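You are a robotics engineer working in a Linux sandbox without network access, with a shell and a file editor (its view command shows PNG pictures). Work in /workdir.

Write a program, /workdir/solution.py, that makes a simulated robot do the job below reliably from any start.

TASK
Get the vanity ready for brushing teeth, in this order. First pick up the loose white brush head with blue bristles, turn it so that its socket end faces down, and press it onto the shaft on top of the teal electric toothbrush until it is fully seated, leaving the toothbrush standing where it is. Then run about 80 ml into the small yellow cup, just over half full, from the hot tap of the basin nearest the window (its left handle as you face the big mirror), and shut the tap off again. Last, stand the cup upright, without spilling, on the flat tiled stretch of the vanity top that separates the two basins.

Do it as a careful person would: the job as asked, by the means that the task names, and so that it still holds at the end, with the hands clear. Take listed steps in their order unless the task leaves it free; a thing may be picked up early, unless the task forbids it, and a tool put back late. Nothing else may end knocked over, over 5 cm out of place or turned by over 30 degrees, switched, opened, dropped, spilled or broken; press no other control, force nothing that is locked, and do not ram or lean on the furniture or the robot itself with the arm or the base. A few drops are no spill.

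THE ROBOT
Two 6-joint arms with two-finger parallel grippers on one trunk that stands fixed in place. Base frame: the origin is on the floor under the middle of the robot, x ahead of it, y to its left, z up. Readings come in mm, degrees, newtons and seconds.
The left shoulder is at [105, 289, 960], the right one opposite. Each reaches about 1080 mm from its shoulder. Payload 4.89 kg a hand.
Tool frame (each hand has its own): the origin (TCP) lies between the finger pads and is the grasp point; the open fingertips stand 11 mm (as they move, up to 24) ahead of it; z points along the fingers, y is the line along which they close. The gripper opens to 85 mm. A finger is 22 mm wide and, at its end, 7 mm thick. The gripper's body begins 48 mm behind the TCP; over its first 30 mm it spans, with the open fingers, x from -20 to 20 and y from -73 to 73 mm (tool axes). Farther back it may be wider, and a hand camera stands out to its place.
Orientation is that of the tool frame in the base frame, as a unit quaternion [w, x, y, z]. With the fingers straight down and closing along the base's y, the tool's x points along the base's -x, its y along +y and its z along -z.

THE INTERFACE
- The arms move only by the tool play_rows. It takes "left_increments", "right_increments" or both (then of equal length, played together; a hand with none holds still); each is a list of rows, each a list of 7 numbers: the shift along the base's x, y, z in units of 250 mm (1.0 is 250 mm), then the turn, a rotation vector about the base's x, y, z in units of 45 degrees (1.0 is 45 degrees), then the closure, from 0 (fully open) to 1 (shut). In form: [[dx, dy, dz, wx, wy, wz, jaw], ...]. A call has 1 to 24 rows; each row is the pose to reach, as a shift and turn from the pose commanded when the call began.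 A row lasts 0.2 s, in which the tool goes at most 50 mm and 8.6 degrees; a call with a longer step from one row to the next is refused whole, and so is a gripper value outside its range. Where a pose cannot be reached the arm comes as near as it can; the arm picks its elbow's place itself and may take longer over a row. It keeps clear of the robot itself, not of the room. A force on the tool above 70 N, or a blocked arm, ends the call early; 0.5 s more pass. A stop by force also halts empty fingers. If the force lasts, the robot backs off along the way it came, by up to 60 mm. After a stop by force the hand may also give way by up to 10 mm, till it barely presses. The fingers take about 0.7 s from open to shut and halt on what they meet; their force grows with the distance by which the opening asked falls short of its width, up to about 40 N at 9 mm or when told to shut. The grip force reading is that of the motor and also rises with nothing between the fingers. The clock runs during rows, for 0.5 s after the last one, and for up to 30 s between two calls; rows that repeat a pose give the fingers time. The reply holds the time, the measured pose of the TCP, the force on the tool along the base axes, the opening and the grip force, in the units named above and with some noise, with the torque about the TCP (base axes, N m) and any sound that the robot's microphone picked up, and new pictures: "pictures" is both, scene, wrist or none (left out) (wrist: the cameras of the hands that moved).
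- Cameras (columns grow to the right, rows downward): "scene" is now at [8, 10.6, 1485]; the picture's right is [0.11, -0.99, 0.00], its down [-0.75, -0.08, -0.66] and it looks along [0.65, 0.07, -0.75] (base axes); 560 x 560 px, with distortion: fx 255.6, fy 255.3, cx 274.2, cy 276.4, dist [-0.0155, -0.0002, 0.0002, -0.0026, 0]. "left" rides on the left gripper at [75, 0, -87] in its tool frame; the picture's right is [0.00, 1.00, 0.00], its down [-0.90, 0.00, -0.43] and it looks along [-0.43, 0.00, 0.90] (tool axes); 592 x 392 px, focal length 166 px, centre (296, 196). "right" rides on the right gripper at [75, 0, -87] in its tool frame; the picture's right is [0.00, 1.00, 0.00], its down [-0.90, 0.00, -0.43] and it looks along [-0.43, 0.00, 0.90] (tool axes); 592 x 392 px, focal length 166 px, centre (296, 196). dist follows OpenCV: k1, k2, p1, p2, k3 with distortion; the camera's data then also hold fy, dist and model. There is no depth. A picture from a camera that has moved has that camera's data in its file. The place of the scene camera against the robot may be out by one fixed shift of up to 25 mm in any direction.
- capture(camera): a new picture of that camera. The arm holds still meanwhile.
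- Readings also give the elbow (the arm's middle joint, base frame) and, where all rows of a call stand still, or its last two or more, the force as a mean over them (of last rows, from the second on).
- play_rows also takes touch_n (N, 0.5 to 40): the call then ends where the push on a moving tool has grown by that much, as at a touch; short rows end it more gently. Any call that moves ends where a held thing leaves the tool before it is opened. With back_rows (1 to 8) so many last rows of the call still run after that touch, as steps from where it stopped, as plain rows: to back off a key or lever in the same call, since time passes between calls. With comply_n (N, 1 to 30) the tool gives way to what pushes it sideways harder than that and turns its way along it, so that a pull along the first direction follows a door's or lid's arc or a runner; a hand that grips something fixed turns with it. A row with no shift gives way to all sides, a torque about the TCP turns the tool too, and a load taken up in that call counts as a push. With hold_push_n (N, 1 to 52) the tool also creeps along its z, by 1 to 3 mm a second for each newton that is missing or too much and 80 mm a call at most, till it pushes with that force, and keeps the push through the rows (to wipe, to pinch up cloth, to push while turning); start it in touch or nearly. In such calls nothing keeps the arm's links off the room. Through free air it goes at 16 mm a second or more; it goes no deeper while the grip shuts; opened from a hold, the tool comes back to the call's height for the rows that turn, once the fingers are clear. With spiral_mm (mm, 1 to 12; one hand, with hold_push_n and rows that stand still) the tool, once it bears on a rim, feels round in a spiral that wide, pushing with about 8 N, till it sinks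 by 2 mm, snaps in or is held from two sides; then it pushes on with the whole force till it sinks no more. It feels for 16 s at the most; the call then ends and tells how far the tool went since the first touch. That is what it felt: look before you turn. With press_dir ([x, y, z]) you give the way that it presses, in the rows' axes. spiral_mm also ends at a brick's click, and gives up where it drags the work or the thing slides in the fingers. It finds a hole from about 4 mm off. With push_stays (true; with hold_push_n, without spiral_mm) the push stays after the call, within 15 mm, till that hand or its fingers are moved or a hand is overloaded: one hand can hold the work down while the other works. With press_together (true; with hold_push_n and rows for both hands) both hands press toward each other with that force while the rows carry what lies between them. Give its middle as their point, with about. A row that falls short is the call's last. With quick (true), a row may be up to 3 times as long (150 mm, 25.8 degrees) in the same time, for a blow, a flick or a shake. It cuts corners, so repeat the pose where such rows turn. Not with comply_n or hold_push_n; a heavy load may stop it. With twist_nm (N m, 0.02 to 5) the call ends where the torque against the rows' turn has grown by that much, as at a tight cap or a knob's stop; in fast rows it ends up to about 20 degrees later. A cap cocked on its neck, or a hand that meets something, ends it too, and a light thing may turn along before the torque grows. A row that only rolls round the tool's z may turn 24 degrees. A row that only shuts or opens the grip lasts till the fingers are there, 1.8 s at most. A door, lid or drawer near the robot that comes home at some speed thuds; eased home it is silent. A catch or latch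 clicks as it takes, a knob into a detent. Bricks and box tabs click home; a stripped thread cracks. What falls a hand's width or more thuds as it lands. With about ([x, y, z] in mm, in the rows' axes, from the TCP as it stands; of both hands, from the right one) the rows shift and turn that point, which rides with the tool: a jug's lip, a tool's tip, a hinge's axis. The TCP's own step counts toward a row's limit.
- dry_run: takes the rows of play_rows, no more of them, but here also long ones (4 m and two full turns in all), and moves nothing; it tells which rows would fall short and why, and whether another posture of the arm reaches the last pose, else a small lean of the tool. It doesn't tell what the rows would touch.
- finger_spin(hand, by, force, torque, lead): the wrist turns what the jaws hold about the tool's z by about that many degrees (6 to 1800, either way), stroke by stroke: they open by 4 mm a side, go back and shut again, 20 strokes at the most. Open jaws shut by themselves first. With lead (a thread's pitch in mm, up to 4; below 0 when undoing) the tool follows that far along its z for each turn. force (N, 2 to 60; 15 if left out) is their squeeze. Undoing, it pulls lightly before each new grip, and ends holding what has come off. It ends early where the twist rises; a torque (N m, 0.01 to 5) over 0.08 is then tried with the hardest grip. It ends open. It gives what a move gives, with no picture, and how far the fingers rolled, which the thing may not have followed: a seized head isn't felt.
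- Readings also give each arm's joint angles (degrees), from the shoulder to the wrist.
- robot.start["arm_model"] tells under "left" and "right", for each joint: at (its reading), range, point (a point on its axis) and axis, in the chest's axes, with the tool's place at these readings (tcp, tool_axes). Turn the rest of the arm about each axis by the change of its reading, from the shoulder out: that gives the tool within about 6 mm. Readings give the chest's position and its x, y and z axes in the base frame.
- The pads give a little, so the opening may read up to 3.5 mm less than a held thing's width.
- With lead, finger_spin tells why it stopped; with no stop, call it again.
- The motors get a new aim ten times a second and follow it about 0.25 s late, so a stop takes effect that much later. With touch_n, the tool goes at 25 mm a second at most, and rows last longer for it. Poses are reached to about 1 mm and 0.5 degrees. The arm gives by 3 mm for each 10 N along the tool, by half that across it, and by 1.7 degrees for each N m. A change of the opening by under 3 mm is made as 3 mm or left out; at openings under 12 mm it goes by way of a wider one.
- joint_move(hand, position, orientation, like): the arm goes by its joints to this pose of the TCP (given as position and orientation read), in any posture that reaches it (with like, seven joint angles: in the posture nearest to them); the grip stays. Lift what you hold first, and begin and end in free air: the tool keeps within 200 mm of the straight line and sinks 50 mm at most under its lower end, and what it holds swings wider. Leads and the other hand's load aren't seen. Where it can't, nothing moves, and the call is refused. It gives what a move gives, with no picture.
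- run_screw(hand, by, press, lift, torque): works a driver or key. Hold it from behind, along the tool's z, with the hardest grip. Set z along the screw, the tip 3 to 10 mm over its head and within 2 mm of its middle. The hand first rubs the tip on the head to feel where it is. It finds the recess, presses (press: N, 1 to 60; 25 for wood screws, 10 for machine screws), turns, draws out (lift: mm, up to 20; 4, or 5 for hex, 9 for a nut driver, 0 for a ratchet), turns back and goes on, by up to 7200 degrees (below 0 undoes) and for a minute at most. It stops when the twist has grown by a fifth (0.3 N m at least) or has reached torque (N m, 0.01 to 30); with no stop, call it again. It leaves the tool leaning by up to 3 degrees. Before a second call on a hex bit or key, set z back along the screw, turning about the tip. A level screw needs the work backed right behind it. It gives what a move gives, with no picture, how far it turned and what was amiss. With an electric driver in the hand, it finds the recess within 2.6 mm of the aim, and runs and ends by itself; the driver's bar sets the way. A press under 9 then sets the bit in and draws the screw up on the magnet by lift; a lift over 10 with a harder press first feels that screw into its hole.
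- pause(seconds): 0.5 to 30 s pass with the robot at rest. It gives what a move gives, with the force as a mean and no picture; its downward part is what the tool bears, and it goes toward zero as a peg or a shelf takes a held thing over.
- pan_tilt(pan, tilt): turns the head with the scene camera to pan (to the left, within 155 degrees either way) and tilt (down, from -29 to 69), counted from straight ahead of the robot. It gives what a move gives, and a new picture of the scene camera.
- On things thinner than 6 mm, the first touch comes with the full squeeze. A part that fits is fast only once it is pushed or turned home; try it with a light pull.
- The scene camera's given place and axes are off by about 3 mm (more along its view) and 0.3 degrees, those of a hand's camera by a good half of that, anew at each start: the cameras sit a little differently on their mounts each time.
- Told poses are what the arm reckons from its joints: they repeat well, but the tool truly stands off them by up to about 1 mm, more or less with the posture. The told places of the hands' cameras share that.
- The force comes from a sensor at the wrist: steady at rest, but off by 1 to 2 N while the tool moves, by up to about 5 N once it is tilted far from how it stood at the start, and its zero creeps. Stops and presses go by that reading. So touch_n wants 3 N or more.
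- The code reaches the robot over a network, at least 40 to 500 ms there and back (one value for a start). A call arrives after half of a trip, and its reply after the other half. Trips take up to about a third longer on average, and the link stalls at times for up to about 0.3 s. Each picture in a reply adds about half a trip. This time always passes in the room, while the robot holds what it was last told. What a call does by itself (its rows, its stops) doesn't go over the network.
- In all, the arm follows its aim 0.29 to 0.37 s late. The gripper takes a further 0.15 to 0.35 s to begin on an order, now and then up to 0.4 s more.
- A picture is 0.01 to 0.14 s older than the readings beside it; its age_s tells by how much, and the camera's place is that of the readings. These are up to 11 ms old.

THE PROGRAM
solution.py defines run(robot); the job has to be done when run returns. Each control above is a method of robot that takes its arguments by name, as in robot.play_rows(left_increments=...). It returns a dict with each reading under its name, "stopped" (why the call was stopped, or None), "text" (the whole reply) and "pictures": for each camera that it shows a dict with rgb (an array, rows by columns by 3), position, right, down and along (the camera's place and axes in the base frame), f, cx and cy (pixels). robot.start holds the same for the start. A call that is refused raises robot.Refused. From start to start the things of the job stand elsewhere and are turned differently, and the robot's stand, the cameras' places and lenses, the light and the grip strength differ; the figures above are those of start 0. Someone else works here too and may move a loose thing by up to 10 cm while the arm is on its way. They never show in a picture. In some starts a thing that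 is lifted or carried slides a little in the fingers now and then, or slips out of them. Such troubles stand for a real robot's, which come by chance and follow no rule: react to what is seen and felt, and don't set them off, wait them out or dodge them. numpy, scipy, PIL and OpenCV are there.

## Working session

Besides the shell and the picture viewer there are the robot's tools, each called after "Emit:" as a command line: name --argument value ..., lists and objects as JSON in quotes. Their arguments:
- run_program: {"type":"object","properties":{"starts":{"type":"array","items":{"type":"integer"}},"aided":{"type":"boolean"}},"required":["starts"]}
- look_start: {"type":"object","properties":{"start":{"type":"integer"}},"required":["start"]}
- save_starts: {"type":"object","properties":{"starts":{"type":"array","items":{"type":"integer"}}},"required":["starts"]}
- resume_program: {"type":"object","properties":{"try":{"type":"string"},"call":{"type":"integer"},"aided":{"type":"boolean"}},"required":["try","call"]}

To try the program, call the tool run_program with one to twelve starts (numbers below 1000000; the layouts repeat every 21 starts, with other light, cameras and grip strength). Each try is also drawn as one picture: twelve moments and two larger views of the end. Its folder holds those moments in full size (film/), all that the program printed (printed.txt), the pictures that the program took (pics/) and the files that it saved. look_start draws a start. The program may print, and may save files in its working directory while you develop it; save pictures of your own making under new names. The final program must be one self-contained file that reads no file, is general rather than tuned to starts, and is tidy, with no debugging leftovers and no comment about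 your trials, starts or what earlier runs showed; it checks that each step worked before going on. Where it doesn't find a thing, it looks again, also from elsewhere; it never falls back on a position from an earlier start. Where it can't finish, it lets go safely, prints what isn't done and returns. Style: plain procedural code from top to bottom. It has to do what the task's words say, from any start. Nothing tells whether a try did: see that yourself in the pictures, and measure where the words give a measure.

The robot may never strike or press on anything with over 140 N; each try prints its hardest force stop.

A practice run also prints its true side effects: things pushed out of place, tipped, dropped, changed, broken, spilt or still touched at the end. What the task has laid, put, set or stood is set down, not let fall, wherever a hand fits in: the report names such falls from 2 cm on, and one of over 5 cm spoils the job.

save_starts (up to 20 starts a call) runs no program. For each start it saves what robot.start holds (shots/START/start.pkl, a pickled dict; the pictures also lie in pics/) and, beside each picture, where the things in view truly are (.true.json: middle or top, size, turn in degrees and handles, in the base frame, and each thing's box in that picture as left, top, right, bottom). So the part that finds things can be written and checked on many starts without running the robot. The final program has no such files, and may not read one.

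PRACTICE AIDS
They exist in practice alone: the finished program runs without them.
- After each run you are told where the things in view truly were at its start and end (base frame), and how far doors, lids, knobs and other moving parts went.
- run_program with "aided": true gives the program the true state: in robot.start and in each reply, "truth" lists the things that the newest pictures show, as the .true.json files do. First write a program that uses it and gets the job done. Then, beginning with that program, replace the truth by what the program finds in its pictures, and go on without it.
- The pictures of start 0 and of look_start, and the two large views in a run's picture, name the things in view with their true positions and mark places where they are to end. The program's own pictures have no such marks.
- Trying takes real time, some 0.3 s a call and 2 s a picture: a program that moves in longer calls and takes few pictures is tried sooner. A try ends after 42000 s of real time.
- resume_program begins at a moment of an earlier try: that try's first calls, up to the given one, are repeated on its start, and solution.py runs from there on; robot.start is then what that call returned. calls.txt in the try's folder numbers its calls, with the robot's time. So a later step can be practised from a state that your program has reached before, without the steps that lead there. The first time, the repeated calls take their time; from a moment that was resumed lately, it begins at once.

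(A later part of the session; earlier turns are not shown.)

Emit:
run_program --starts '[0,21]' --aided true

```text
start 0: the program ran to its end; ended at 190 s after 102 calls; force stops 0; side effects: none; picture: runs/013_start0/film.png
truly, at the start (base frame, mm): electric toothbrush middle [688.0, 89.0, 996.0], turned 119.0 degrees; rinse cup middle [775.0, 161.0, 948.0], turned 59.0 degrees; vanity top top [720.0, -60.0, 913.0], turned 0.0 degrees; grey cleaning cloth middle [529.0, 337.0, 926.0], its own corners [[425.0, 253.0, 867.0], [670.0, 289.0, 933.0], [667.0, 368.0, 895.0], [413.0, 414.0, 874.0]], 36% lying open; orange cleaning cloth middle [627.0, -101.0, 945.0], its own corners [[594.0, -234.0, 916.0], [742.0, -111.0, 916.0], [684.0, -11.0, 916.0], [494.0, -50.0, 916.0]], 57% lying open; dish soap bottle lid middle [694.0, -312.0, 1107.0], turned to -0.0 degrees (shut 0.0, open 150.0)
truly, at the end (base frame, mm): electric toothbrush middle [688.0, 89.0, 996.0], turned 119.0 degrees; rinse cup middle [888.0, 291.0, 948.0], turned 99.0 degrees; window side hot tap middle [888.0, 642.0, 959.0], turned to 0.0 degrees (shut 0.0, open 80.0); window side drain lift rod middle [921.0, 533.0, 973.0], slid to -0.0 (shut 0.0, open 24.0); window side cold tap middle [888.0, 424.0, 959.0], turned to 0.0 degrees (shut 0.0, open 80.0); dish soap bottle lid middle [694.0, -312.0, 1107.0], turned to -0.0 degrees (shut 0.0, open 150.0); window side drain stopper middle [685.0, 515.0, 801.0], slid to 0.0 (shut 0.0, open 8.0); dish soap bottle middle [695.0, -312.0, 1008.0], turned -62.0 degrees
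truly, parts that move: dish soap bottle lid turns from 0 (shut) to 150 (open) degrees: -0 at the start, -0 to -0 on the way, -0 at the end; window side hot tap turns from 0 (shut) to 80 (open) degrees: 0 at the start, 0 to 13.4 on the way, 0 at the end; window side cold tap turns from 0 (shut) to 80 (open) degrees: 0 at the start, 0 to 0 on the way, 0 at the end; window side drain stopper slides from 0 (shut) to 8 (open) mm: 0 at the start, 0 to 0 on the way, 0 at the end; window side drain lift rod slides from 0 (shut) to 24 (open) mm: -0 at the start, -0 to -0 on the way, -0 at the end; window side top vanity drawer slides from 0 (shut) to 350 (open) mm: 0 at the start, 0 to 0 on the way, 0 at the end
 (74.6, -1.71)]
       {'name': 'rinse cup', 'centre': [694.0, 532.0, 866.0], 'yaw': 91.0, 'tilt': 1, 'foot_top_z': [831.0, 902.0]}
short left [747. 531. 895.] [742.6 531.5 893.7]
   t 78.5 [742.8, 531.4, 893.7] F [-20.2, 0.8, -5.5] [-20.01, 0.79, -5.7] M [-0.1, -2.06, 0.08] w 64.4 40.0 []
   w [(83.8, -1.38), (87.5, -1.39), (91.1, -1.39)]
       {'name': 'rinse cup', 'centre': [694.0, 532.0, 867.0], 'yaw': 91.0, 'tilt': 1, 'foot_top_z': [831.0, 902.0]}
short left [747. 531. 895.] [742.6 530.7 893.8]
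   t 95.0 [742.7, 530.7, 893.8] F [-19.7, -0.4, -5.1] [-20.11, -0.49, -5.14] M [0.01, -2.0, 0.03] w 64.4 39.8 []
   w [(100.3, -1.63), (103.9, -1.65), (107.5, -1.65)]
       {'name': 'rinse cup', 'centre': [694.0, 532.0, 866.0], 'yaw': 91.0, 'tilt': 1, 'foot_top_z': [831.0, 902.0]}
short left [747. 531. 895.] [742.7 531.3 893.5]
   t 111.5 [742.8, 531.2, 893.5] F [-18.4, 0.7, -7.0] [-18.55, 0.7, -6.99] M [-0.07, -1.87, 0.07] w 64.4 40.0 []
   w [(116.7, -1.87), (120.3, -1.87), (123.9, -1.88)]
       {'name': 'rinse cup', 'centre': [693.0, 532.0, 867.0], 'yaw': 91.0, 'tilt': 1, 'foot_top_z': [831.0, 902.0]}
short left [747. 531. 895.] [742.4 531.1 893.9]
   t 127.9 [742.4, 531.0, 893.9] F [-17.9, 0.1, -6.8] [-17.68, 0.07, -6.78] M [-0.04, -1.84, 0.05] w 64.4 40.1 []
   w [(133.2, -2.43), (136.8, -2.44), (140.4, -2.43)]
       {'name': 'rinse cup', 'centre': [694.0, 532.0, 867.0], 'yaw': 90.0, 'tilt': 1, 'foot_top_z': [831.0, 902.0]}
short left [747. 531. 895.] [743.  531.2 893.5]
   t 144.3 [743.0, 531.2, 893.5] F [-19.3, -0.4, -7.3] [-19.3, -0.41, -7.47] M [-0.02, -1.97, 0.01] w 64.4 39.6 []
   w [(149.6, -2.36), (153.2, -2.34), (156.8, -2.33)]
       {'name': 'rinse cup', 'centre': [693.0, 532.0, 867.0], 'yaw': 90.0, 'tilt': 1, 'foot_top_z': [831.0, 902.0]}
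STOP left stopped in row 10 (left hand): the force on the tool changed by as much as was asked; the commanded pose now lies on the row's line, as far along as the tool got
   t 168.0 [890.7, 289.9, 976.8] F [0.2, -0.4, -0.2]  M [0.02, 0.02, 0.0] w 63.2 39.5 ["stopped in row 10 (left hand): the force on the tool changed by as much as was asked; the commanded pose now lies on the row's line, as far along as the tool got"]
       {'name': 'rinse cup', 'centre': [888.0, 291.0, 948.0], 'yaw': 99.0, 'tilt': 0, 'foot_top_z': [913.0, 983.0]}
   t 184.8 [885.9, 678.8, 974.7] F [-3.4, 1.1, -0.3]  M [-0.09, -0.12, 0.7] w 39.6 19.4 []
       {'name': 'window side hot tap', 'centre': [888.0, 642.0, 959.0], 'now': 0.0}

start 21: the program ran to its end; ended at 210 s after 102 calls; force stops 0; side effects: none; picture: runs/013_start21/film.png
truly, at the start (base frame, mm): electric toothbrush middle [688.0, 89.0, 996.0], turned 119.0 degrees; rinse cup middle [775.0, 161.0, 948.0], turned 59.0 degrees; vanity top top [720.0, -60.0, 913.0], turned 0.0 degrees; grey cleaning cloth middle [529.0, 337.0, 926.0], its own corners [[425.0, 253.0, 867.0], [670.0, 289.0, 933.0], [667.0, 368.0, 895.0], [413.0, 414.0, 874.0]], 36% lying open; orange cleaning cloth middle [627.0, -101.0, 945.0], its own corners [[594.0, -234.0, 916.0], [742.0, -111.0, 916.0], [684.0, -11.0, 916.0], [494.0, -50.0, 916.0]], 57% lying open; worn toothbrush head middle [615.0, 187.0, 920.0], turned 90.0 degrees; dish soap bottle lid middle [694.0, -312.0, 1107.0], turned to -0.0 degrees (shut 0.0, open 150.0)
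truly, at the end (base frame, mm): electric toothbrush middle [688.0, 89.0, 996.0], turned 119.0 degrees; rinse cup middle [889.0, 290.0, 948.0], turned 109.0 degrees; window side hot tap middle [888.0, 642.0, 959.0], turned to 0.0 degrees (shut 0.0, open 80.0); window side drain lift rod middle [921.0, 533.0, 973.0], slid to -0.0 (shut 0.0, open 24.0); window side cold tap middle [888.0, 424.0, 959.0], turned to 0.0 degrees (shut 0.0, open 80.0); dish soap bottle lid middle [694.0, -312.0, 1107.0], turned to -0.0 degrees (shut 0.0, open 150.0); window side drain stopper middle [685.0, 515.0, 801.0], slid to 0.0 (shut 0.0, open 8.0); dish soap bottle middle [695.0, -312.0, 1008.0], turned -62.0 degrees
truly, parts that move: dish soap bottle lid turns from 0 (shut) to 150 (open) degrees: -0 at the start, -0 to -0 on the way, -0 at the end; window side hot tap turns from 0 (shut) to 80 (open) degrees: 0 at the start, 0 to 13.4 on the way, 0 at the end; window side safety outlet test button slides from 0 (shut) to 2 (open) mm: -0 at the start, -0 to -0 on the way, -0 at the end; window side safety outlet reset button slides from 0 (shut) to 2 (open) mm: -0 at the start, -0 to -0 on the way, -0 at the end; window side cold tap turns from 0 (shut) to 80 (open) degrees: 0 at the start, 0 to 0 on the way, 0 at the end; window side drain stopper slides from 0 (shut) to 8 (open) mm: 0 at the start, 0 to 0 on the way, 0 at the end; window side top vanity drawer slides from 0 (shut) to 350 (open) mm: 0 at the start, 0 to 0 on the way, 0 at the end; window side drain lift rod slides from 0 (shut) to 24 (open) mm: -0 at the start, -0 to -0 on the way, -0 at the end
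, (80.0, -0.09)]
       {'name': 'rinse cup', 'centre': [694.0, 532.0, 866.0], 'yaw': 94.0, 'tilt': 0, 'foot_top_z': [831.0, 901.0]}
short left [747. 531. 895.] [742.7 530.8 893.8]
   t 84.6 [742.7, 530.8, 893.7] F [-19.9, -0.3, -4.5] [-19.82, -0.24, -4.39] M [0.0, -1.94, 0.02] w 65.2 24.5 []
   w [(90.4, -0.76), (94.1, -0.75), (97.9, -0.74)]
       {'name': 'rinse cup', 'centre': [694.0, 532.0, 866.0], 'yaw': 94.0, 'tilt': 0, 'foot_top_z': [831.0, 902.0]}
short left [747. 531. 895.] [742.8 530.9 893.4]
   t 102.4 [742.8, 530.9, 893.4] F [-19.2, -1.8, -4.8] [-19.3, -1.59, -4.73] M [0.19, -1.87, 0.05] w 65.2 24.0 []
   w [(108.2, -0.8), (111.9, -0.85), (115.6, -0.84)]
       {'name': 'rinse cup', 'centre': [694.0, 532.0, 866.0], 'yaw': 94.0, 'tilt': 0, 'foot_top_z': [831.0, 901.0]}
short left [747. 531. 895.] [742.6 530.8 893.3]
   t 120.2 [742.7, 530.8, 893.2] F [-19.7, 0.7, -5.8] [-19.74, 0.74, -5.83] M [-0.04, -1.89, 0.1] w 65.2 23.2 []
   w [(126.1, -1.38), (129.8, -1.38), (133.5, -1.4)]
       {'name': 'rinse cup', 'centre': [694.0, 532.0, 867.0], 'yaw': 94.0, 'tilt': 0, 'foot_top_z': [831.0, 902.0]}
short left [747. 531. 895.] [742.6 530.7 893.6]
   t 138.1 [742.5, 530.8, 893.6] F [-18.8, -1.9, -4.8] [-18.97, -2.0, -4.81] M [0.19, -1.8, 0.02] w 65.2 23.8 []
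   w [(143.8, -1.08), (147.6, -1.06), (151.3, -1.05)]
       {'name': 'rinse cup', 'centre': [694.0, 532.0, 866.0], 'yaw': 94.0, 'tilt': 0, 'foot_top_z': [831.0, 902.0]}
short left [747. 531. 895.] [742.2 530.8 893.8]
   t 155.9 [742.3, 530.8, 893.8] F [-18.1, -0.8, -5.6] [-18.06, -0.88, -5.78] M [0.07, -1.72, 0.03] w 65.2 24.1 []
   w [(161.7, -2.26), (165.4, -2.24), (169.2, -2.25)]
       {'name': 'rinse cup', 'centre': [694.0, 532.0, 866.0], 'yaw': 94.0, 'tilt': 0, 'foot_top_z': [831.0, 901.0]}
STOP left stopped in row 11 (left hand): the force on the tool changed by as much as was asked; the commanded pose now lies on the row's line, as far along as the tool got
   t 181.4 [890.7, 289.4, 976.6] F [0.5, 0.0, 1.7]  M [0.0, 0.22, 0.01] w 65.2 23.7 ["stopped in row 11 (left hand): the force on the tool changed by as much as was asked; the commanded pose now lies on the row's line, as far along as the tool got"]
       {'name': 'rinse cup', 'centre': [889.0, 290.0, 948.0], 'yaw': 109.0, 'tilt': 0, 'foot_top_z': [913.0, 983.0]}
   t 203.0 [885.2, 679.0, 975.7] F [-4.7, 0.9, 0.0]  M [-0.22, -0.08, 0.67] w 40.0 19.2 []
       {'name': 'window side hot tap', 'centre': [888.0, 642.0, 959.0], 'now': 0.0}
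```

```bash
cd /workdir; ls; ls dev runs; cat dev/lib0.py; cat dev/e8.py; ls runs/013_start0/pics runs/013_start21/pics
```

```text
dev
pics
runs
shots
solution.py
start0
tab.py
dev:
e1.py
e2.py
e3.py
e4.py
e5.py
e6.py
e7.py
e8.py
geo.py
kin.py
lib0.py
mont.py

runs:
002_start1
004_start0
005_start0
006_start0
007_start0
008_start0
009_start0
010_start0
011_start0
012_start0
013_start0
013_start21
import numpy as np, cv2, pickle
from scipy.spatial.transform import Rotation as Rot
S={}
def quat(q): return Rot.from_quat([q[1],q[2],q[3],q[0]]).as_matrix()
def rv(v): return Rot.from_rotvec(np.radians(v)).as_matrix()
DOWN=np.diag([-1.,1,-1])
def ori(yaw=0,pitch=0,roll=0):
    # pitch: fingers lean toward heading
    return rv([0,0,yaw])@rv([0,-pitch,0])@DOWN@rv([0,0,roll])
def init(robot):
    S['r']=robot; S['last']=robot.start; S['log']=[]
    for h in ('left','right'):
        S[h]=[np.array(robot.start[h+'_position'],float),quat(robot.start[h+'_orientation']),0.0]
def meas(h):
    r=S['last']; return np.array(r[h+'_position'],float),quat(r[h+'_orientation'])
def go(h,p=None,R=None,jaw=None,v=45,w=8,hold=0,soft=False,**kw):
    p0,R0,j0=S[h]
    p=p0 if p is None else np.array(p,float); R=R0 if R is None else R; jaw=j0 if jaw is None else jaw
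    d=p-p0; a=Rot.from_matrix(R@R0.T).as_rotvec(degrees=True)
    n=max(1,int(np.ceil(max(np.linalg.norm(d)/v,np.linalg.norm(a)/w))))
    fr=[(i+1)/n for i in range(n)]+[1]*hold; done=0
    while fr:
        c,fr=fr[:24],fr[24:]
        rows=[[*map(float,(f-done)*d/250),*map(float,(f-done)*a/45),float(jaw)] for f in c]
        r=S['r'].play_rows(**{h+'_increments':rows},**kw); S['last']=r; done=c[-1]
        if r['stopped']:
            print('STOP',h,r['stopped']); S[h]=[*meas(h),jaw]
            if 'as much as was asked' not in r['stopped'] and not soft: dump(); raise SystemError('stop')
            return r
    S[h]=[p,R,jaw]
    e=np.linalg.norm(meas(h)[0]-p)
    if e>3: print('short',h,p,meas(h)[0])
    return r
def snap(c,name=''):
    r=S['r'].capture(camera=c); pic=r['pictures'][c]
    S['log'].append((name,c,pic,{k:v for k,v in S['last'].items() if k!='pictures'},r.get('truth')))
    return pic
def dump(n='log.pkl'): pickle.dump(S['log'],open(n,'wb'))
def truth(name,r=None):
    for t in (r or S['last']).get('truth',[]):
        if t['name']==name: return t

def brief(r,h='left'):
    skip=('left_','right_','chest','head pan','time','left joints','right joints')
    print('   t',r['time'],r[h+'_position'],'F',r[h+'_force'],r.get(h+'_mean force',''),'M',r[h+'_moment'],'w',r[h+'_gripper_width'],r[h+'_finger_force'],[l for l in r['text'].split('\n') if not l.startswith(skip)])
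np.set_printoptions(precision=1,suppress=True)
def tt(names,cam='left'):
    T=S['r'].capture(camera=cam)['truth']
    for t in T:
        if t['name'] in names: print('      ',{k:v for k,v in t.items() if k not in('size','axis','moves','shut_open','handles','pivot')})
def weigh(n=3,s=3):
    print('   w',[(r['time'],r['left_mean force'][2]) for r in [S['r'].pause(seconds=s) for i in range(n)]])
def lever(a0,a1):
    R=ori(0,20,90); p=np.array([886,678,975.]); c=np.array([888,633,975.])
    P=lambda a:c+rv([0,0,a])@(p-c)
    go('left',P(a0)+[-40,0,120],rv([0,0,a0])@R,jaw=0.3); go('left',P(a0)+[-15,0,45]); go('left',P(a0),v=15)
    go('left',jaw=0.6,hold=3); brief(go('left',P(a1),rv([0,0,a1])@R,w=3)); go('left',jaw=0.3,hold=3); tt(['window side hot tap'])
    go('left',P(a1)+[-15,0,45]); go('left',P(a1)+[-60,0,150])
def run(robot):
    init(robot)
    go('right',[400,-400,1260])
    go('left',[680,600,1150],ori(0,20,90))
    lever(0,14)
    R=ori(-70,20); c=np.array([775,161,982.])+6*R[:,2]
    go('left',c-70*R[:,2]+[0,0,150],R,jaw=0); go('left',c-70*R[:,2])
    go('left',c,v=20)
    brief(go('left',jaw=1-50/85,hold=5))
    brief(go('left',c+[0,0,110],v=20))
    R=ori(-35,20)
    out=np.array([695,531,895.]); ins=np.array([747,531,895.])
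    go('left',[670,540,1070],R,v=30)
    go('left',[670,540,895],v=30); go('left',out); snap('left')
    weigh(6)
    for i in range(6):
        go('left',ins,v=15); brief(robot.pause(seconds=1.5)); snap('left'); go('left',out,v=15); weigh(); snap('left'); tt(['rinse cup'])
    go('left',[670,540,895]); go('left',[670,540,1070],v=25)
    R=ori(-20,20)
    go('left',[800,300,1070],R,v=25); go('left',[890,290,1000],v=20); brief(go('left',[890,290,965],v=3,touch_n=4))
    go('left',jaw=0,hold=3); go('left',S['left'][0]-60*R[:,2]); snap('left'); 
    go('left',[880,290,1060],ori(-20,0)); snap('left'); tt(['rinse cup'])
    go('left',[780,300,1150]); 
    go('left',[780,600,1150],ori(0,20,90))
    lever(13,-2)
    dump()
runs/013_start0/pics:
000_left.json
000_left.png
000_right.json
000_right.png
000_scene.json
000_scene.png
011_left.json
011_left.png
026_left.json
026_left.png
038_left.json
038_left.png
045_left.json
045_left.png
046_left.json
046_left.png
050_left.json
050_left.png
057_left.json
057_left.png
058_left.json
058_left.png
061_left.json
061_left.png
068_left.json
068_left.png
069_left.json
069_left.png
073_left.json
073_left.png
079_left.json
079_left.png
080_left.json
080_left.png
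084_left.json
084_left.png
090_left.json
090_left.png
091_left.json
091_left.png
095_left.json
095_left.png
101_left.json
101_left.png
102_left.json
102_left.png
111_left.json
111_left.png
114_left.json
114_left.png
115_left.json
115_left.png
125_left.json
125_left.png

runs/013_start21/pics:
000_left.json
000_left.png
000_right.json
000_right.png
000_scene.json
000_scene.png
011_left.json
011_left.png
026_left.json
026_left.png
039_left.json
039_left.png
046_left.json
046_left.png
047_left.json
047_left.png
050_left.json
050_left.png
057_left.json
057_left.png
058_left.json
058_left.png
062_left.json
062_left.png
069_left.json
069_left.png
070_left.json
070_left.png
073_left.json
073_left.png
080_left.json
080_left.png
081_left.json
081_left.png
085_left.json
085_left.png
091_left.json
091_left.png
092_left.json
092_left.png
096_left.json
096_left.png
102_left.json
102_left.png
103_left.json
103_left.png
112_left.json
112_left.png
115_left.json
115_left.png
116_left.json
116_left.png
126_left.json
126_left.png
```

```bash
cd /workdir; cat dev/geo.py dev/kin.py dev/mont.py; cat tab.py; cat runs/013_start0/printed.txt | head -80
```

```text
import numpy as np,json,cv2
from PIL import Image
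def load(f):
    f=f.replace('.png',''); c=json.load(open(f+'.json')); c={k:(np.array(v) if isinstance(v,list) else v) for k,v in c.items()}; c['rgb']=np.array(Image.open(f+'.png').convert('RGB')); return c
def ray(c,u,v):
    if 'dist' in c:
        K=np.array([[c['f'],0,c['cx']],[0,c['fy'],c['cy']],[0,0,1]]); x,y=cv2.undistortPoints(np.array([[[u,v]]],float),K,c['dist'])[0,0]
    else: x,y=(u-c['cx'])/c['f'],(v-c['cy'])/c['f']
    d=c['along']+x*c['right']+y*c['down']; return d/np.linalg.norm(d)
def tri(*obs):
    A=np.zeros((3,3));b=np.zeros(3)
    for c,u,v in obs:
        d=ray(c,u,v);M=np.eye(3)-np.outer(d,d);A+=M;b+=M@c['position']
    p=np.linalg.solve(A,b); return p.round(1),[round(float(np.linalg.norm(np.cross(ray(c,u,v),p-c['position']))),1) for c,u,v in obs]
def onz(c,u,v,z):
    d=ray(c,u,v); return (c['position']+d*(z-c['position'][2])/d[2]).round(1)
def proj(c,P):
    q=np.asarray(P,float)-c['position']; z=q@c['along']; x=q@c['right']/z; y=q@c['down']/z
    if 'dist' in c:
        k1,k2,p1,p2,k3=c['dist']; r=x*x+y*y; s=1+k1*r+k2*r*r+k3*r**3
        x,y=x*s+2*p1*x*y+p2*(r+2*x*x),y*s+p1*(r+2*y*y)+2*p2*x*y
    return np.stack([c['cx']+c['f']*x,c['cy']+c.get('fy',c['f'])*y],-1)
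import numpy as np,pickle
from scipy.spatial.transform import Rotation as Rot
from scipy.optimize import least_squares
D=pickle.load(open('/workdir/shots/0/start.pkl','rb'))
AM=D['arm_model']; CH=np.array([0,0,960.])
def fk(h,q,full=False):
    m=AM[h]; R=np.eye(3); t=np.zeros(3); pts=[]; axs=[]
    for i in range(7):
        a=np.array(m['axis'][i]); p=np.array(m['point'][i])
        pts.append(R@p+t+CH); axs.append(R@a)
        Ri=Rot.from_rotvec(a*np.radians(q[i]-m['at'][i])).as_matrix()
        t=R@(p-Ri@p)+t; R=R@Ri
    P=R@np.array(m['tcp'])+t+CH; RT=R@np.array(m['tool_axes']).T
    return (P,RT,np.array(pts),np.array(axs)) if full else (P,RT)
IDX=[0,1,3,4,5,6]
def ik(h,p,R,q0):
    q=np.array(q0,float); rg=np.array(AM[h]['range'])
    for it in range(60):
        P,RT,pts,axs=fk(h,q,True)
        e=np.r_[p-P,300*Rot.from_matrix(R@RT.T).as_rotvec()]
        if np.linalg.norm(e)<0.1: break
        J=np.array([np.r_[np.cross(axs[i],P-pts[i]),300*axs[i]] for i in IDX]).T
        dq=np.degrees(np.linalg.solve(J.T@J+25*np.eye(6),J.T@e))
        dq*=min(1,15/np.abs(dq).max())
        q[IDX]+=dq; q=np.clip(q,rg[:,0],rg[:,1])
    return q,np.linalg.norm(e)
def rv(v): return Rot.from_rotvec(np.radians(v)).as_matrix()
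DOWN=np.diag([-1.,1,-1])
def ori(yaw=0,pitch=0,roll=0): return rv([0,0,yaw])@rv([0,-pitch,0])@DOWN@rv([0,0,roll])
def track(h,poses,q=None):
    q=np.array(AM[h]['at']) if q is None else q
    p0,R0=fk(h,q); worst=0; m5=180
    for p,R in poses:
        p=np.array(p,float); a=Rot.from_matrix(R@R0.T).as_rotvec(); n=int(max(np.linalg.norm(p-p0)/40,np.linalg.norm(a)/0.12))+1
        for i in range(1,n+1):
            q,e=ik(h,p0+(p-p0)*i/n,Rot.from_rotvec(a*i/n).as_matrix()@R0,q); worst=max(worst,e); m5=min(m5,abs(np.sin(np.radians(q[5])))*57.3)
        p0,R0=p,R
    return q,worst,m5
if __name__=='__main__':
    np.set_printoptions(precision=0,suppress=True,linewidth=150)
    L=pickle.load(open('/workdir/runs/004_start0/log.pkl','rb'))
    for n,c,pic,r,t in L:
        if c=='scene':continue
        P,R,pts,ax=fk(c,r[c+'_joint angles'],True)
        print(n,c,r[c+'_joint angles'],P-r[c+'_position'],r[c+'_force'],r[c+'_moment'],pts[3:].ravel())
    print(L[-1][3]['text'])
import sys,glob
from PIL import Image
def mont(files,out,cols=2,sc=1.5,crop=None):
    ims=[Image.open(f).convert('RGB') for f in files]
    if crop: ims=[i.crop(crop) for i in ims]
    ims=[i.resize((int(i.width*sc),int(i.height*sc)),Image.BICUBIC) for i in ims]
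    w=max(i.width for i in ims);h=max(i.height for i in ims)
    M=Image.new('RGB',(w*cols,h*((len(ims)+cols-1)//cols)))
    for k,i in enumerate(ims): M.paste(i,((k%cols)*w,(k//cols)*h))
    M.save(out)
if __name__=='__main__':
    out,cols,sc=sys.argv[1],int(sys.argv[2]),float(sys.argv[3]); a=sys.argv[4:]; crop=None
    if a[0].startswith('crop='): crop=tuple(map(int,a[0][5:].split(','))); a=a[1:]
    mont(a,out,cols,sc,crop)
import json,pickle,glob
for s in range(24):
    T={}
    for c in ['scene','left','right']:
        for t in json.load(open(f'shots/{s}/pics/000_{c}.true.json'))['things']:
            T.setdefault(t['name'],t)
    d=pickle.load(open(f'shots/{s}/start.pkl','rb'))
    print('==',s,d['left_position'],d['right_position'],d['head pan, tilt'],d['chest position'],d['pictures']['scene']['position'],d['pictures']['scene']['f'],d['pictures']['left']['f'])
    for n,t in T.items():
        t=dict(t);t.pop('box',None);t.pop('name');t.pop('own_corners',None);t.pop('corners',None)
        print('   ',n,t)
   t 13.6 [875.6, 676.7, 974.6] F [0.6, -0.4, -0.5]  M [0.17, -0.19, -0.38] w 39.6 19.9 []
       {'name': 'window side hot tap', 'centre': [886.0, 641.0, 959.0], 'now': 13.4}
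   t 28.4 [775.8, 159.4, 976.3] F [0.2, 0.3, 0.4] [0.16, 0.14, 0.05] M [-0.07, 0.04, -0.04] w 65.2 40.1 []
   t 30.3 [775.3, 159.5, 1086.2] F [0.1, 0.2, -1.7]  M [-0.1, 0.0, 0.0] w 65.2 39.7 []
   w [(40.4, -1.02), (44.0, -1.04), (47.6, -1.06), (51.2, -1.07), (54.8, -1.07), (58.4, -1.09)]
short left [747. 531. 895.] [742.7 531.1 893.8]
   t 62.0 [743.0, 531.1, 893.8] F [-18.5, -1.0, -5.4] [-18.57, -1.13, -5.49] M [0.1, -1.89, 0.01] w 64.8 39.4 []
   w [(67.4, -1.71), (71.0, -1.72), (74.6, -1.71)]
       {'name': 'rinse cup', 'centre': [694.0, 532.0, 866.0], 'yaw': 91.0, 'tilt': 1, 'foot_top_z': [831.0, 902.0]}
short left [747. 531. 895.] [742.6 531.5 893.7]
   t 78.5 [742.8, 531.4, 893.7] F [-20.2, 0.8, -5.5] [-20.01, 0.79, -5.7] M [-0.1, -2.06, 0.08] w 64.4 40.0 []
   w [(83.8, -1.38), (87.5, -1.39), (91.1, -1.39)]
       {'name': 'rinse cup', 'centre': [694.0, 532.0, 867.0], 'yaw': 91.0, 'tilt': 1, 'foot_top_z': [831.0, 902.0]}
short left [747. 531. 895.] [742.6 530.7 893.8]
   t 95.0 [742.7, 530.7, 893.8] F [-19.7, -0.4, -5.1] [-20.11, -0.49, -5.14] M [0.01, -2.0, 0.03] w 64.4 39.8 []
   w [(100.3, -1.63), (103.9, -1.65), (107.5, -1.65)]
       {'name': 'rinse cup', 'centre': [694.0, 532.0, 866.0], 'yaw': 91.0, 'tilt': 1, 'foot_top_z': [831.0, 902.0]}
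short left [747. 531. 895.] [742.7 531.3 893.5]
   t 111.5 [742.8, 531.2, 893.5] F [-18.4, 0.7, -7.0] [-18.55, 0.7, -6.99] M [-0.07, -1.87, 0.07] w 64.4 40.0 []
   w [(116.7, -1.87), (120.3, -1.87), (123.9, -1.88)]
       {'name': 'rinse cup', 'centre': [693.0, 532.0, 867.0], 'yaw': 91.0, 'tilt': 1, 'foot_top_z': [831.0, 902.0]}
short left [747. 531. 895.] [742.4 531.1 893.9]
   t 127.9 [742.4, 531.0, 893.9] F [-17.9, 0.1, -6.8] [-17.68, 0.07, -6.78] M [-0.04, -1.84, 0.05] w 64.4 40.1 []
   w [(133.2, -2.43), (136.8, -2.44), (140.4, -2.43)]
       {'name': 'rinse cup', 'centre': [694.0, 532.0, 867.0], 'yaw': 90.0, 'tilt': 1, 'foot_top_z': [831.0, 902.0]}
short left [747. 531. 895.] [743.  531.2 893.5]
   t 144.3 [743.0, 531.2, 893.5] F [-19.3, -0.4, -7.3] [-19.3, -0.41, -7.47] M [-0.02, -1.97, 0.01] w 64.4 39.6 []
   w [(149.6, -2.36), (153.2, -2.34), (156.8, -2.33)]
       {'name': 'rinse cup', 'centre': [693.0, 532.0, 867.0], 'yaw': 90.0, 'tilt': 1, 'foot_top_z': [831.0, 902.0]}
STOP left stopped in row 10 (left hand): the force on the tool changed by as much as was asked; the commanded pose now lies on the row's line, as far along as the tool got
   t 168.0 [890.7, 289.9, 976.8] F [0.2, -0.4, -0.2]  M [0.02, 0.02, 0.0] w 63.2 39.5 ["stopped in row 10 (left hand): the force on the tool changed by as much as was asked; the commanded pose now lies on the row's line, as far along as the tool got"]
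       {'name': 'rinse cup', 'centre': [888.0, 291.0, 948.0], 'yaw': 99.0, 'tilt': 0, 'foot_top_z': [913.0, 983.0]}
   t 184.8 [885.9, 678.8, 974.7] F [-3.4, 1.1, -0.3]  M [-0.09, -0.12, 0.7] w 39.6 19.4 []
       {'name': 'window side hot tap', 'centre': [888.0, 642.0, 959.0], 'now': 0.0}
```

```bash
cd /workdir; P=runs/013_start0/pics; python dev/mont.py /tmp/a.png 3 1.0 $P/038_left.png $P/046_left.png $P/050_left.png $P/057_left.png $P/061_left.png $P/068_left.png $P/073_left.png $P/079_left.png $P/084_left.png $P/090_left.png $P/101_left.png $P/114_left.png; cat runs/013_start0/calls.txt | sed -n 36,60p | cut -c1-150
```

```text
36 76.4 s play_rows
37 78.5 s pause
38 78.7 s capture
39 80.2 s play_rows
40 83.8 s pause
41 87.5 s pause
42 91.1 s pause
43 91.2 s capture
44 91.3 s capture
45 92.9 s play_rows
46 95.0 s pause
47 95.1 s capture
48 96.7 s play_rows
49 100.3 s pause
50 103.9 s pause
51 107.5 s pause
52 107.6 s capture
53 107.8 s capture
54 109.4 s play_rows
55 111.5 s pause
56 111.6 s capture
57 113.1 s play_rows
58 116.7 s pause
59 120.3 s pause
60 123.9 s pause
```

View /tmp/a.png

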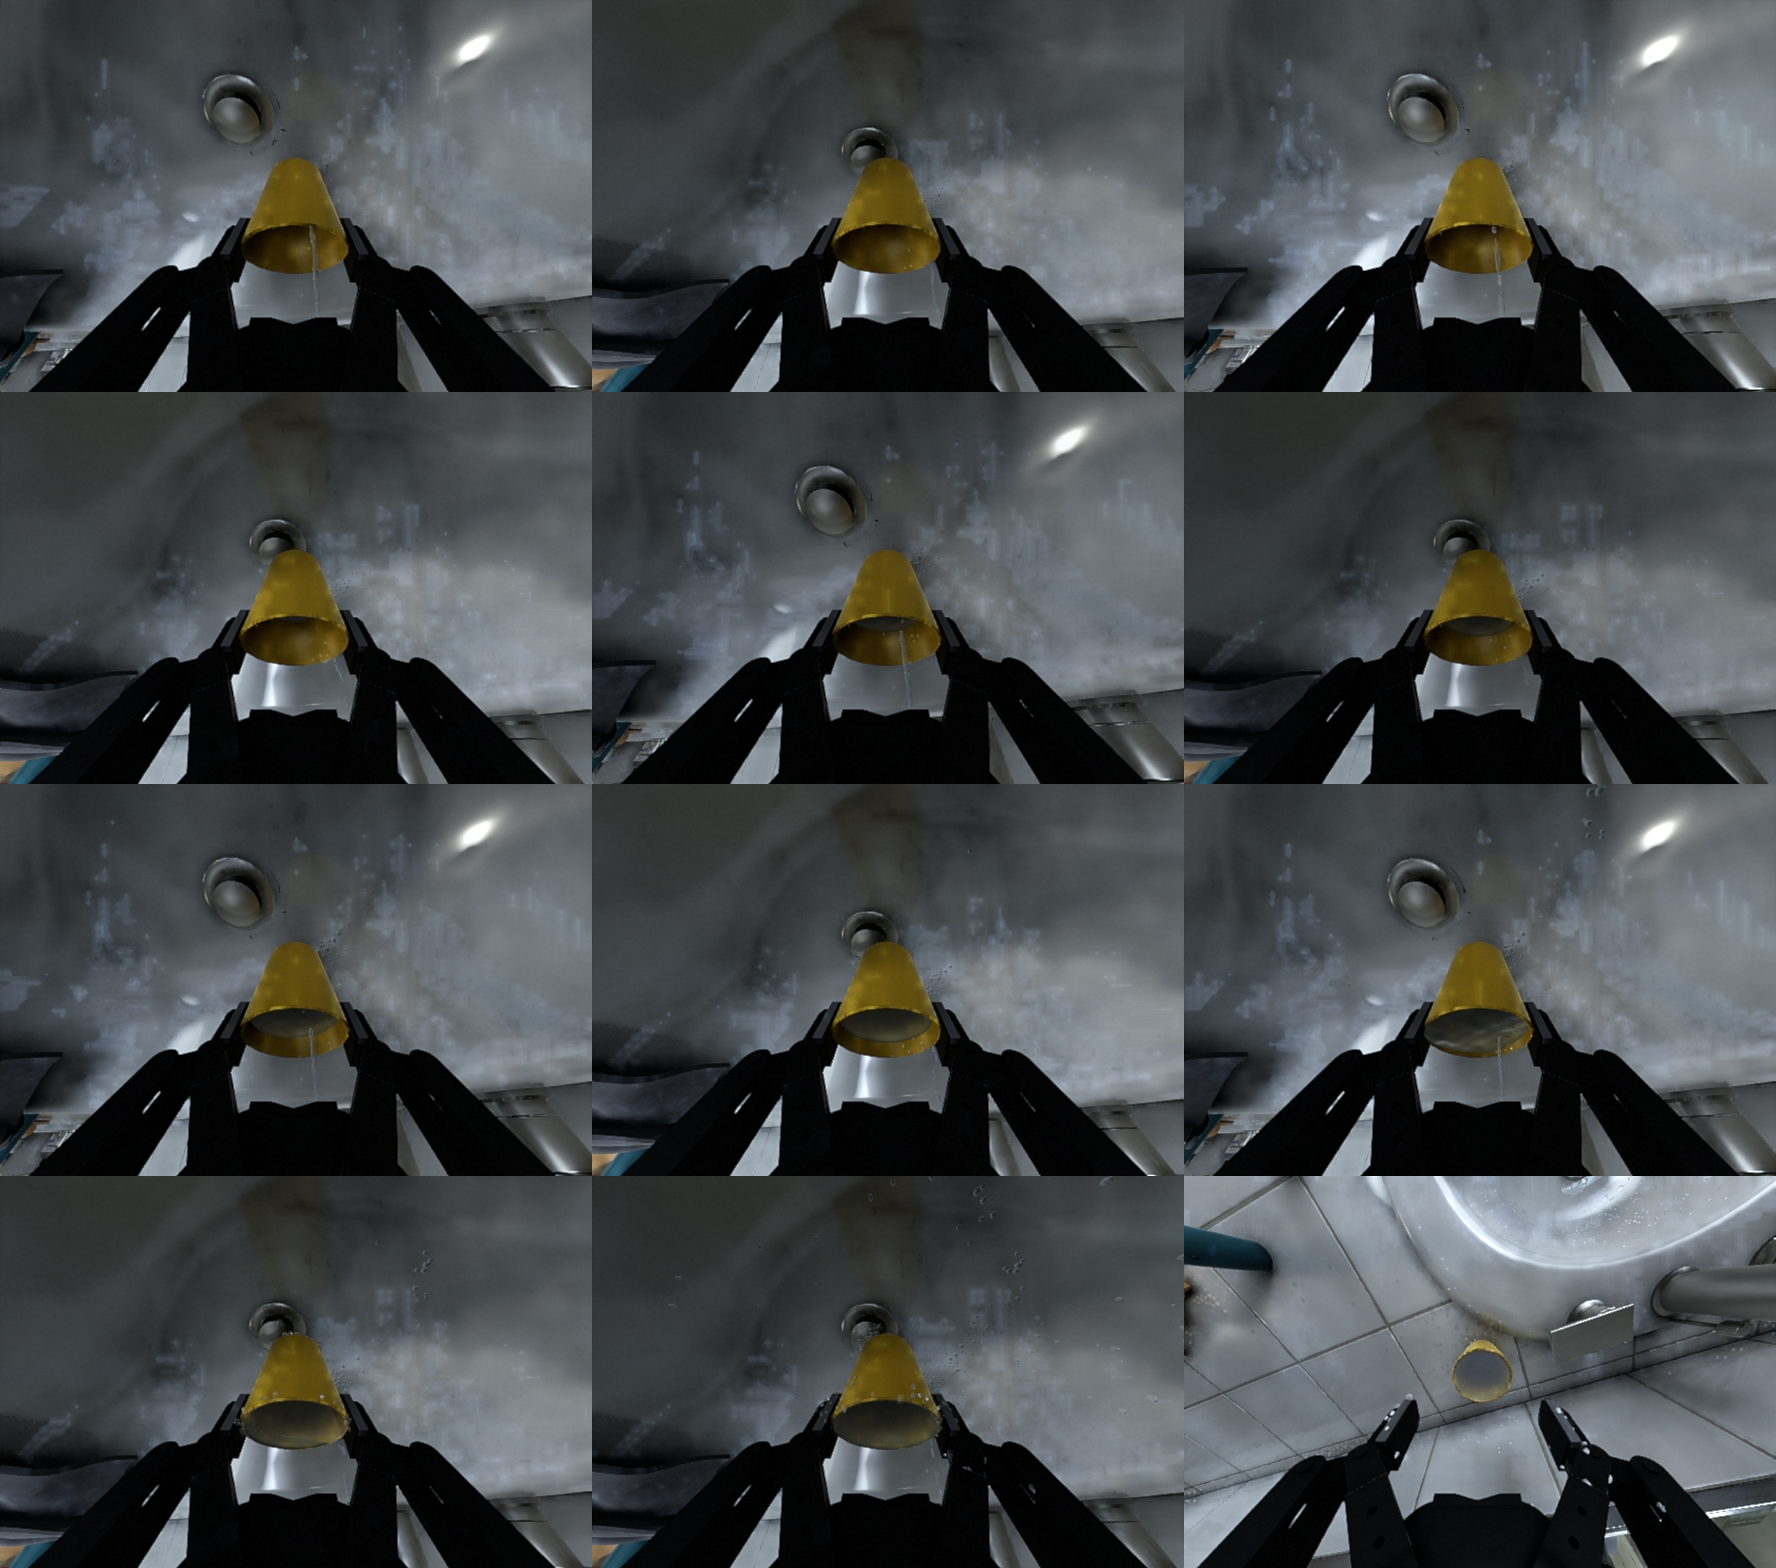

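```bash
cd /workdir; P=runs/013_start0/pics; Q=runs/013_start21/pics; python dev/mont.py /tmp/a.png 4 3.5 crop=230,195,360,290 $P/026_left.png $P/038_left.png $P/046_left.png $P/050_left.png $P/057_left.png $P/061_left.png $P/068_left.png $P/073_left.png $P/079_left.png $P/084_left.png $P/090_left.png $P/101_left.png $Q/026_left.png $Q/039_left.png $Q/046_left.png $Q/050_left.png $Q/057_left.png $Q/062_left.png $Q/069_left.png $Q/073_left.png $Q/080_left.png $Q/085_left.png $Q/091_left.png $Q/102_left.png; cat runs/013_start21/printed.txt | cut -c1-200
```

```text
   t 15.1 [875.8, 675.8, 974.4] F [-0.1, 0.2, 0.7]  M [-0.18, 0.25, -0.48] w 39.6 19.1 []
       {'name': 'window side hot tap', 'centre': [886.0, 641.0, 959.0], 'now': 13.4}
   t 31.2 [775.9, 158.8, 976.9] F [0.4, 1.0, 2.6] [0.66, 0.55, 1.16] M [0.01, 0.11, 0.01] w 65.2 23.8 []
   t 33.2 [775.5, 158.4, 1086.3] F [0.9, 0.0, -0.4]  M [0.01, 0.15, -0.02] w 65.2 23.6 []
   w [(44.1, 0.25), (47.9, 0.26), (51.7, 0.24), (55.4, 0.24), (59.2, 0.24), (62.9, 0.26)]
short left [747. 531. 895.] [742.8 530.7 893.3]
   t 66.8 [742.9, 530.8, 893.2] F [-18.4, 0.8, -4.1] [-18.34, 0.7, -3.94] M [-0.11, -1.77, 0.08] w 65.2 24.0 []
   w [(72.6, -0.11), (76.3, -0.1), (80.0, -0.09)]
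       {'name': 'rinse cup', 'centre': [694.0, 532.0, 866.0], 'yaw': 94.0, 'tilt': 0, 'foot_top_z': [831.0, 901.0]}
short left [747. 531. 895.] [742.7 530.8 893.8]
   t 84.6 [742.7, 530.8, 893.7] F [-19.9, -0.3, -4.5] [-19.82, -0.24, -4.39] M [0.0, -1.94, 0.02] w 65.2 24.5 []
   w [(90.4, -0.76), (94.1, -0.75), (97.9, -0.74)]
       {'name': 'rinse cup', 'centre': [694.0, 532.0, 866.0], 'yaw': 94.0, 'tilt': 0, 'foot_top_z': [831.0, 902.0]}
short left [747. 531. 895.] [742.8 530.9 893.4]
   t 102.4 [742.8, 530.9, 893.4] F [-19.2, -1.8, -4.8] [-19.3, -1.59, -4.73] M [0.19, -1.87, 0.05] w 65.2 24.0 []
   w [(108.2, -0.8), (111.9, -0.85), (115.6, -0.84)]
       {'name': 'rinse cup', 'centre': [694.0, 532.0, 866.0], 'yaw': 94.0, 'tilt': 0, 'foot_top_z': [831.0, 901.0]}
short left [747. 531. 895.] [742.6 530.8 893.3]
   t 120.2 [742.7, 530.8, 893.2] F [-19.7, 0.7, -5.8] [-19.74, 0.74, -5.83] M [-0.04, -1.89, 0.1] w 65.2 23.2 []
   w [(126.1, -1.38), (129.8, -1.38), (133.5, -1.4)]
       {'name': 'rinse cup', 'centre': [694.0, 532.0, 867.0], 'yaw': 94.0, 'tilt': 0, 'foot_top_z': [831.0, 902.0]}
short left [747. 531. 895.] [742.6 530.7 893.6]
   t 138.1 [742.5, 530.8, 893.6] F [-18.8, -1.9, -4.8] [-18.97, -2.0, -4.81] M [0.19, -1.8, 0.02] w 65.2 23.8 []
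   w [(143.8, -1.08), (147.6, -1.06), (151.3, -1.05)]
       {'name': 'rinse cup', 'centre': [694.0, 532.0, 866.0], 'yaw': 94.0, 'tilt': 0, 'foot_top_z': [831.0, 902.0]}
short left [747. 531. 895.] [742.2 530.8 893.8]
   t 155.9 [742.3, 530.8, 893.8] F [-18.1, -0.8, -5.6] [-18.06, -0.88, -5.78] M [0.07, -1.72, 0.03] w 65.2 24.1 []
   w [(161.7, -2.26), (165.4, -2.24), (169.2, -2.25)]
       {'name': 'rinse cup', 'centre': [694.0, 532.0, 866.0], 'yaw': 94.0, 'tilt': 0, 'foot_top_z': [831.0, 901.0]}
STOP left stopped in row 11 (left hand): the force on the tool changed by as much as was asked; the commanded pose now lies on the row's line, as far along as the tool got
   t 181.4 [890.7, 289.4, 976.6] F [0.5, 0.0, 1.7]  M [0.0, 0.22, 0.01] w 65.2 23.7 ["stopped in row 11 (left hand): the force on the tool changed by as much as was asked; the commanded pose now lies 
       {'name': 'rinse cup', 'centre': [889.0, 290.0, 948.0], 'yaw': 109.0, 'tilt': 0, 'foot_top_z': [913.0, 983.0]}
   t 203.0 [885.2, 679.0, 975.7] F [-4.7, 0.9, 0.0]  M [-0.22, -0.08, 0.67] w 40.0 19.2 []
       {'name': 'window side hot tap', 'centre': [888.0, 642.0, 959.0], 'now': 0.0}
```

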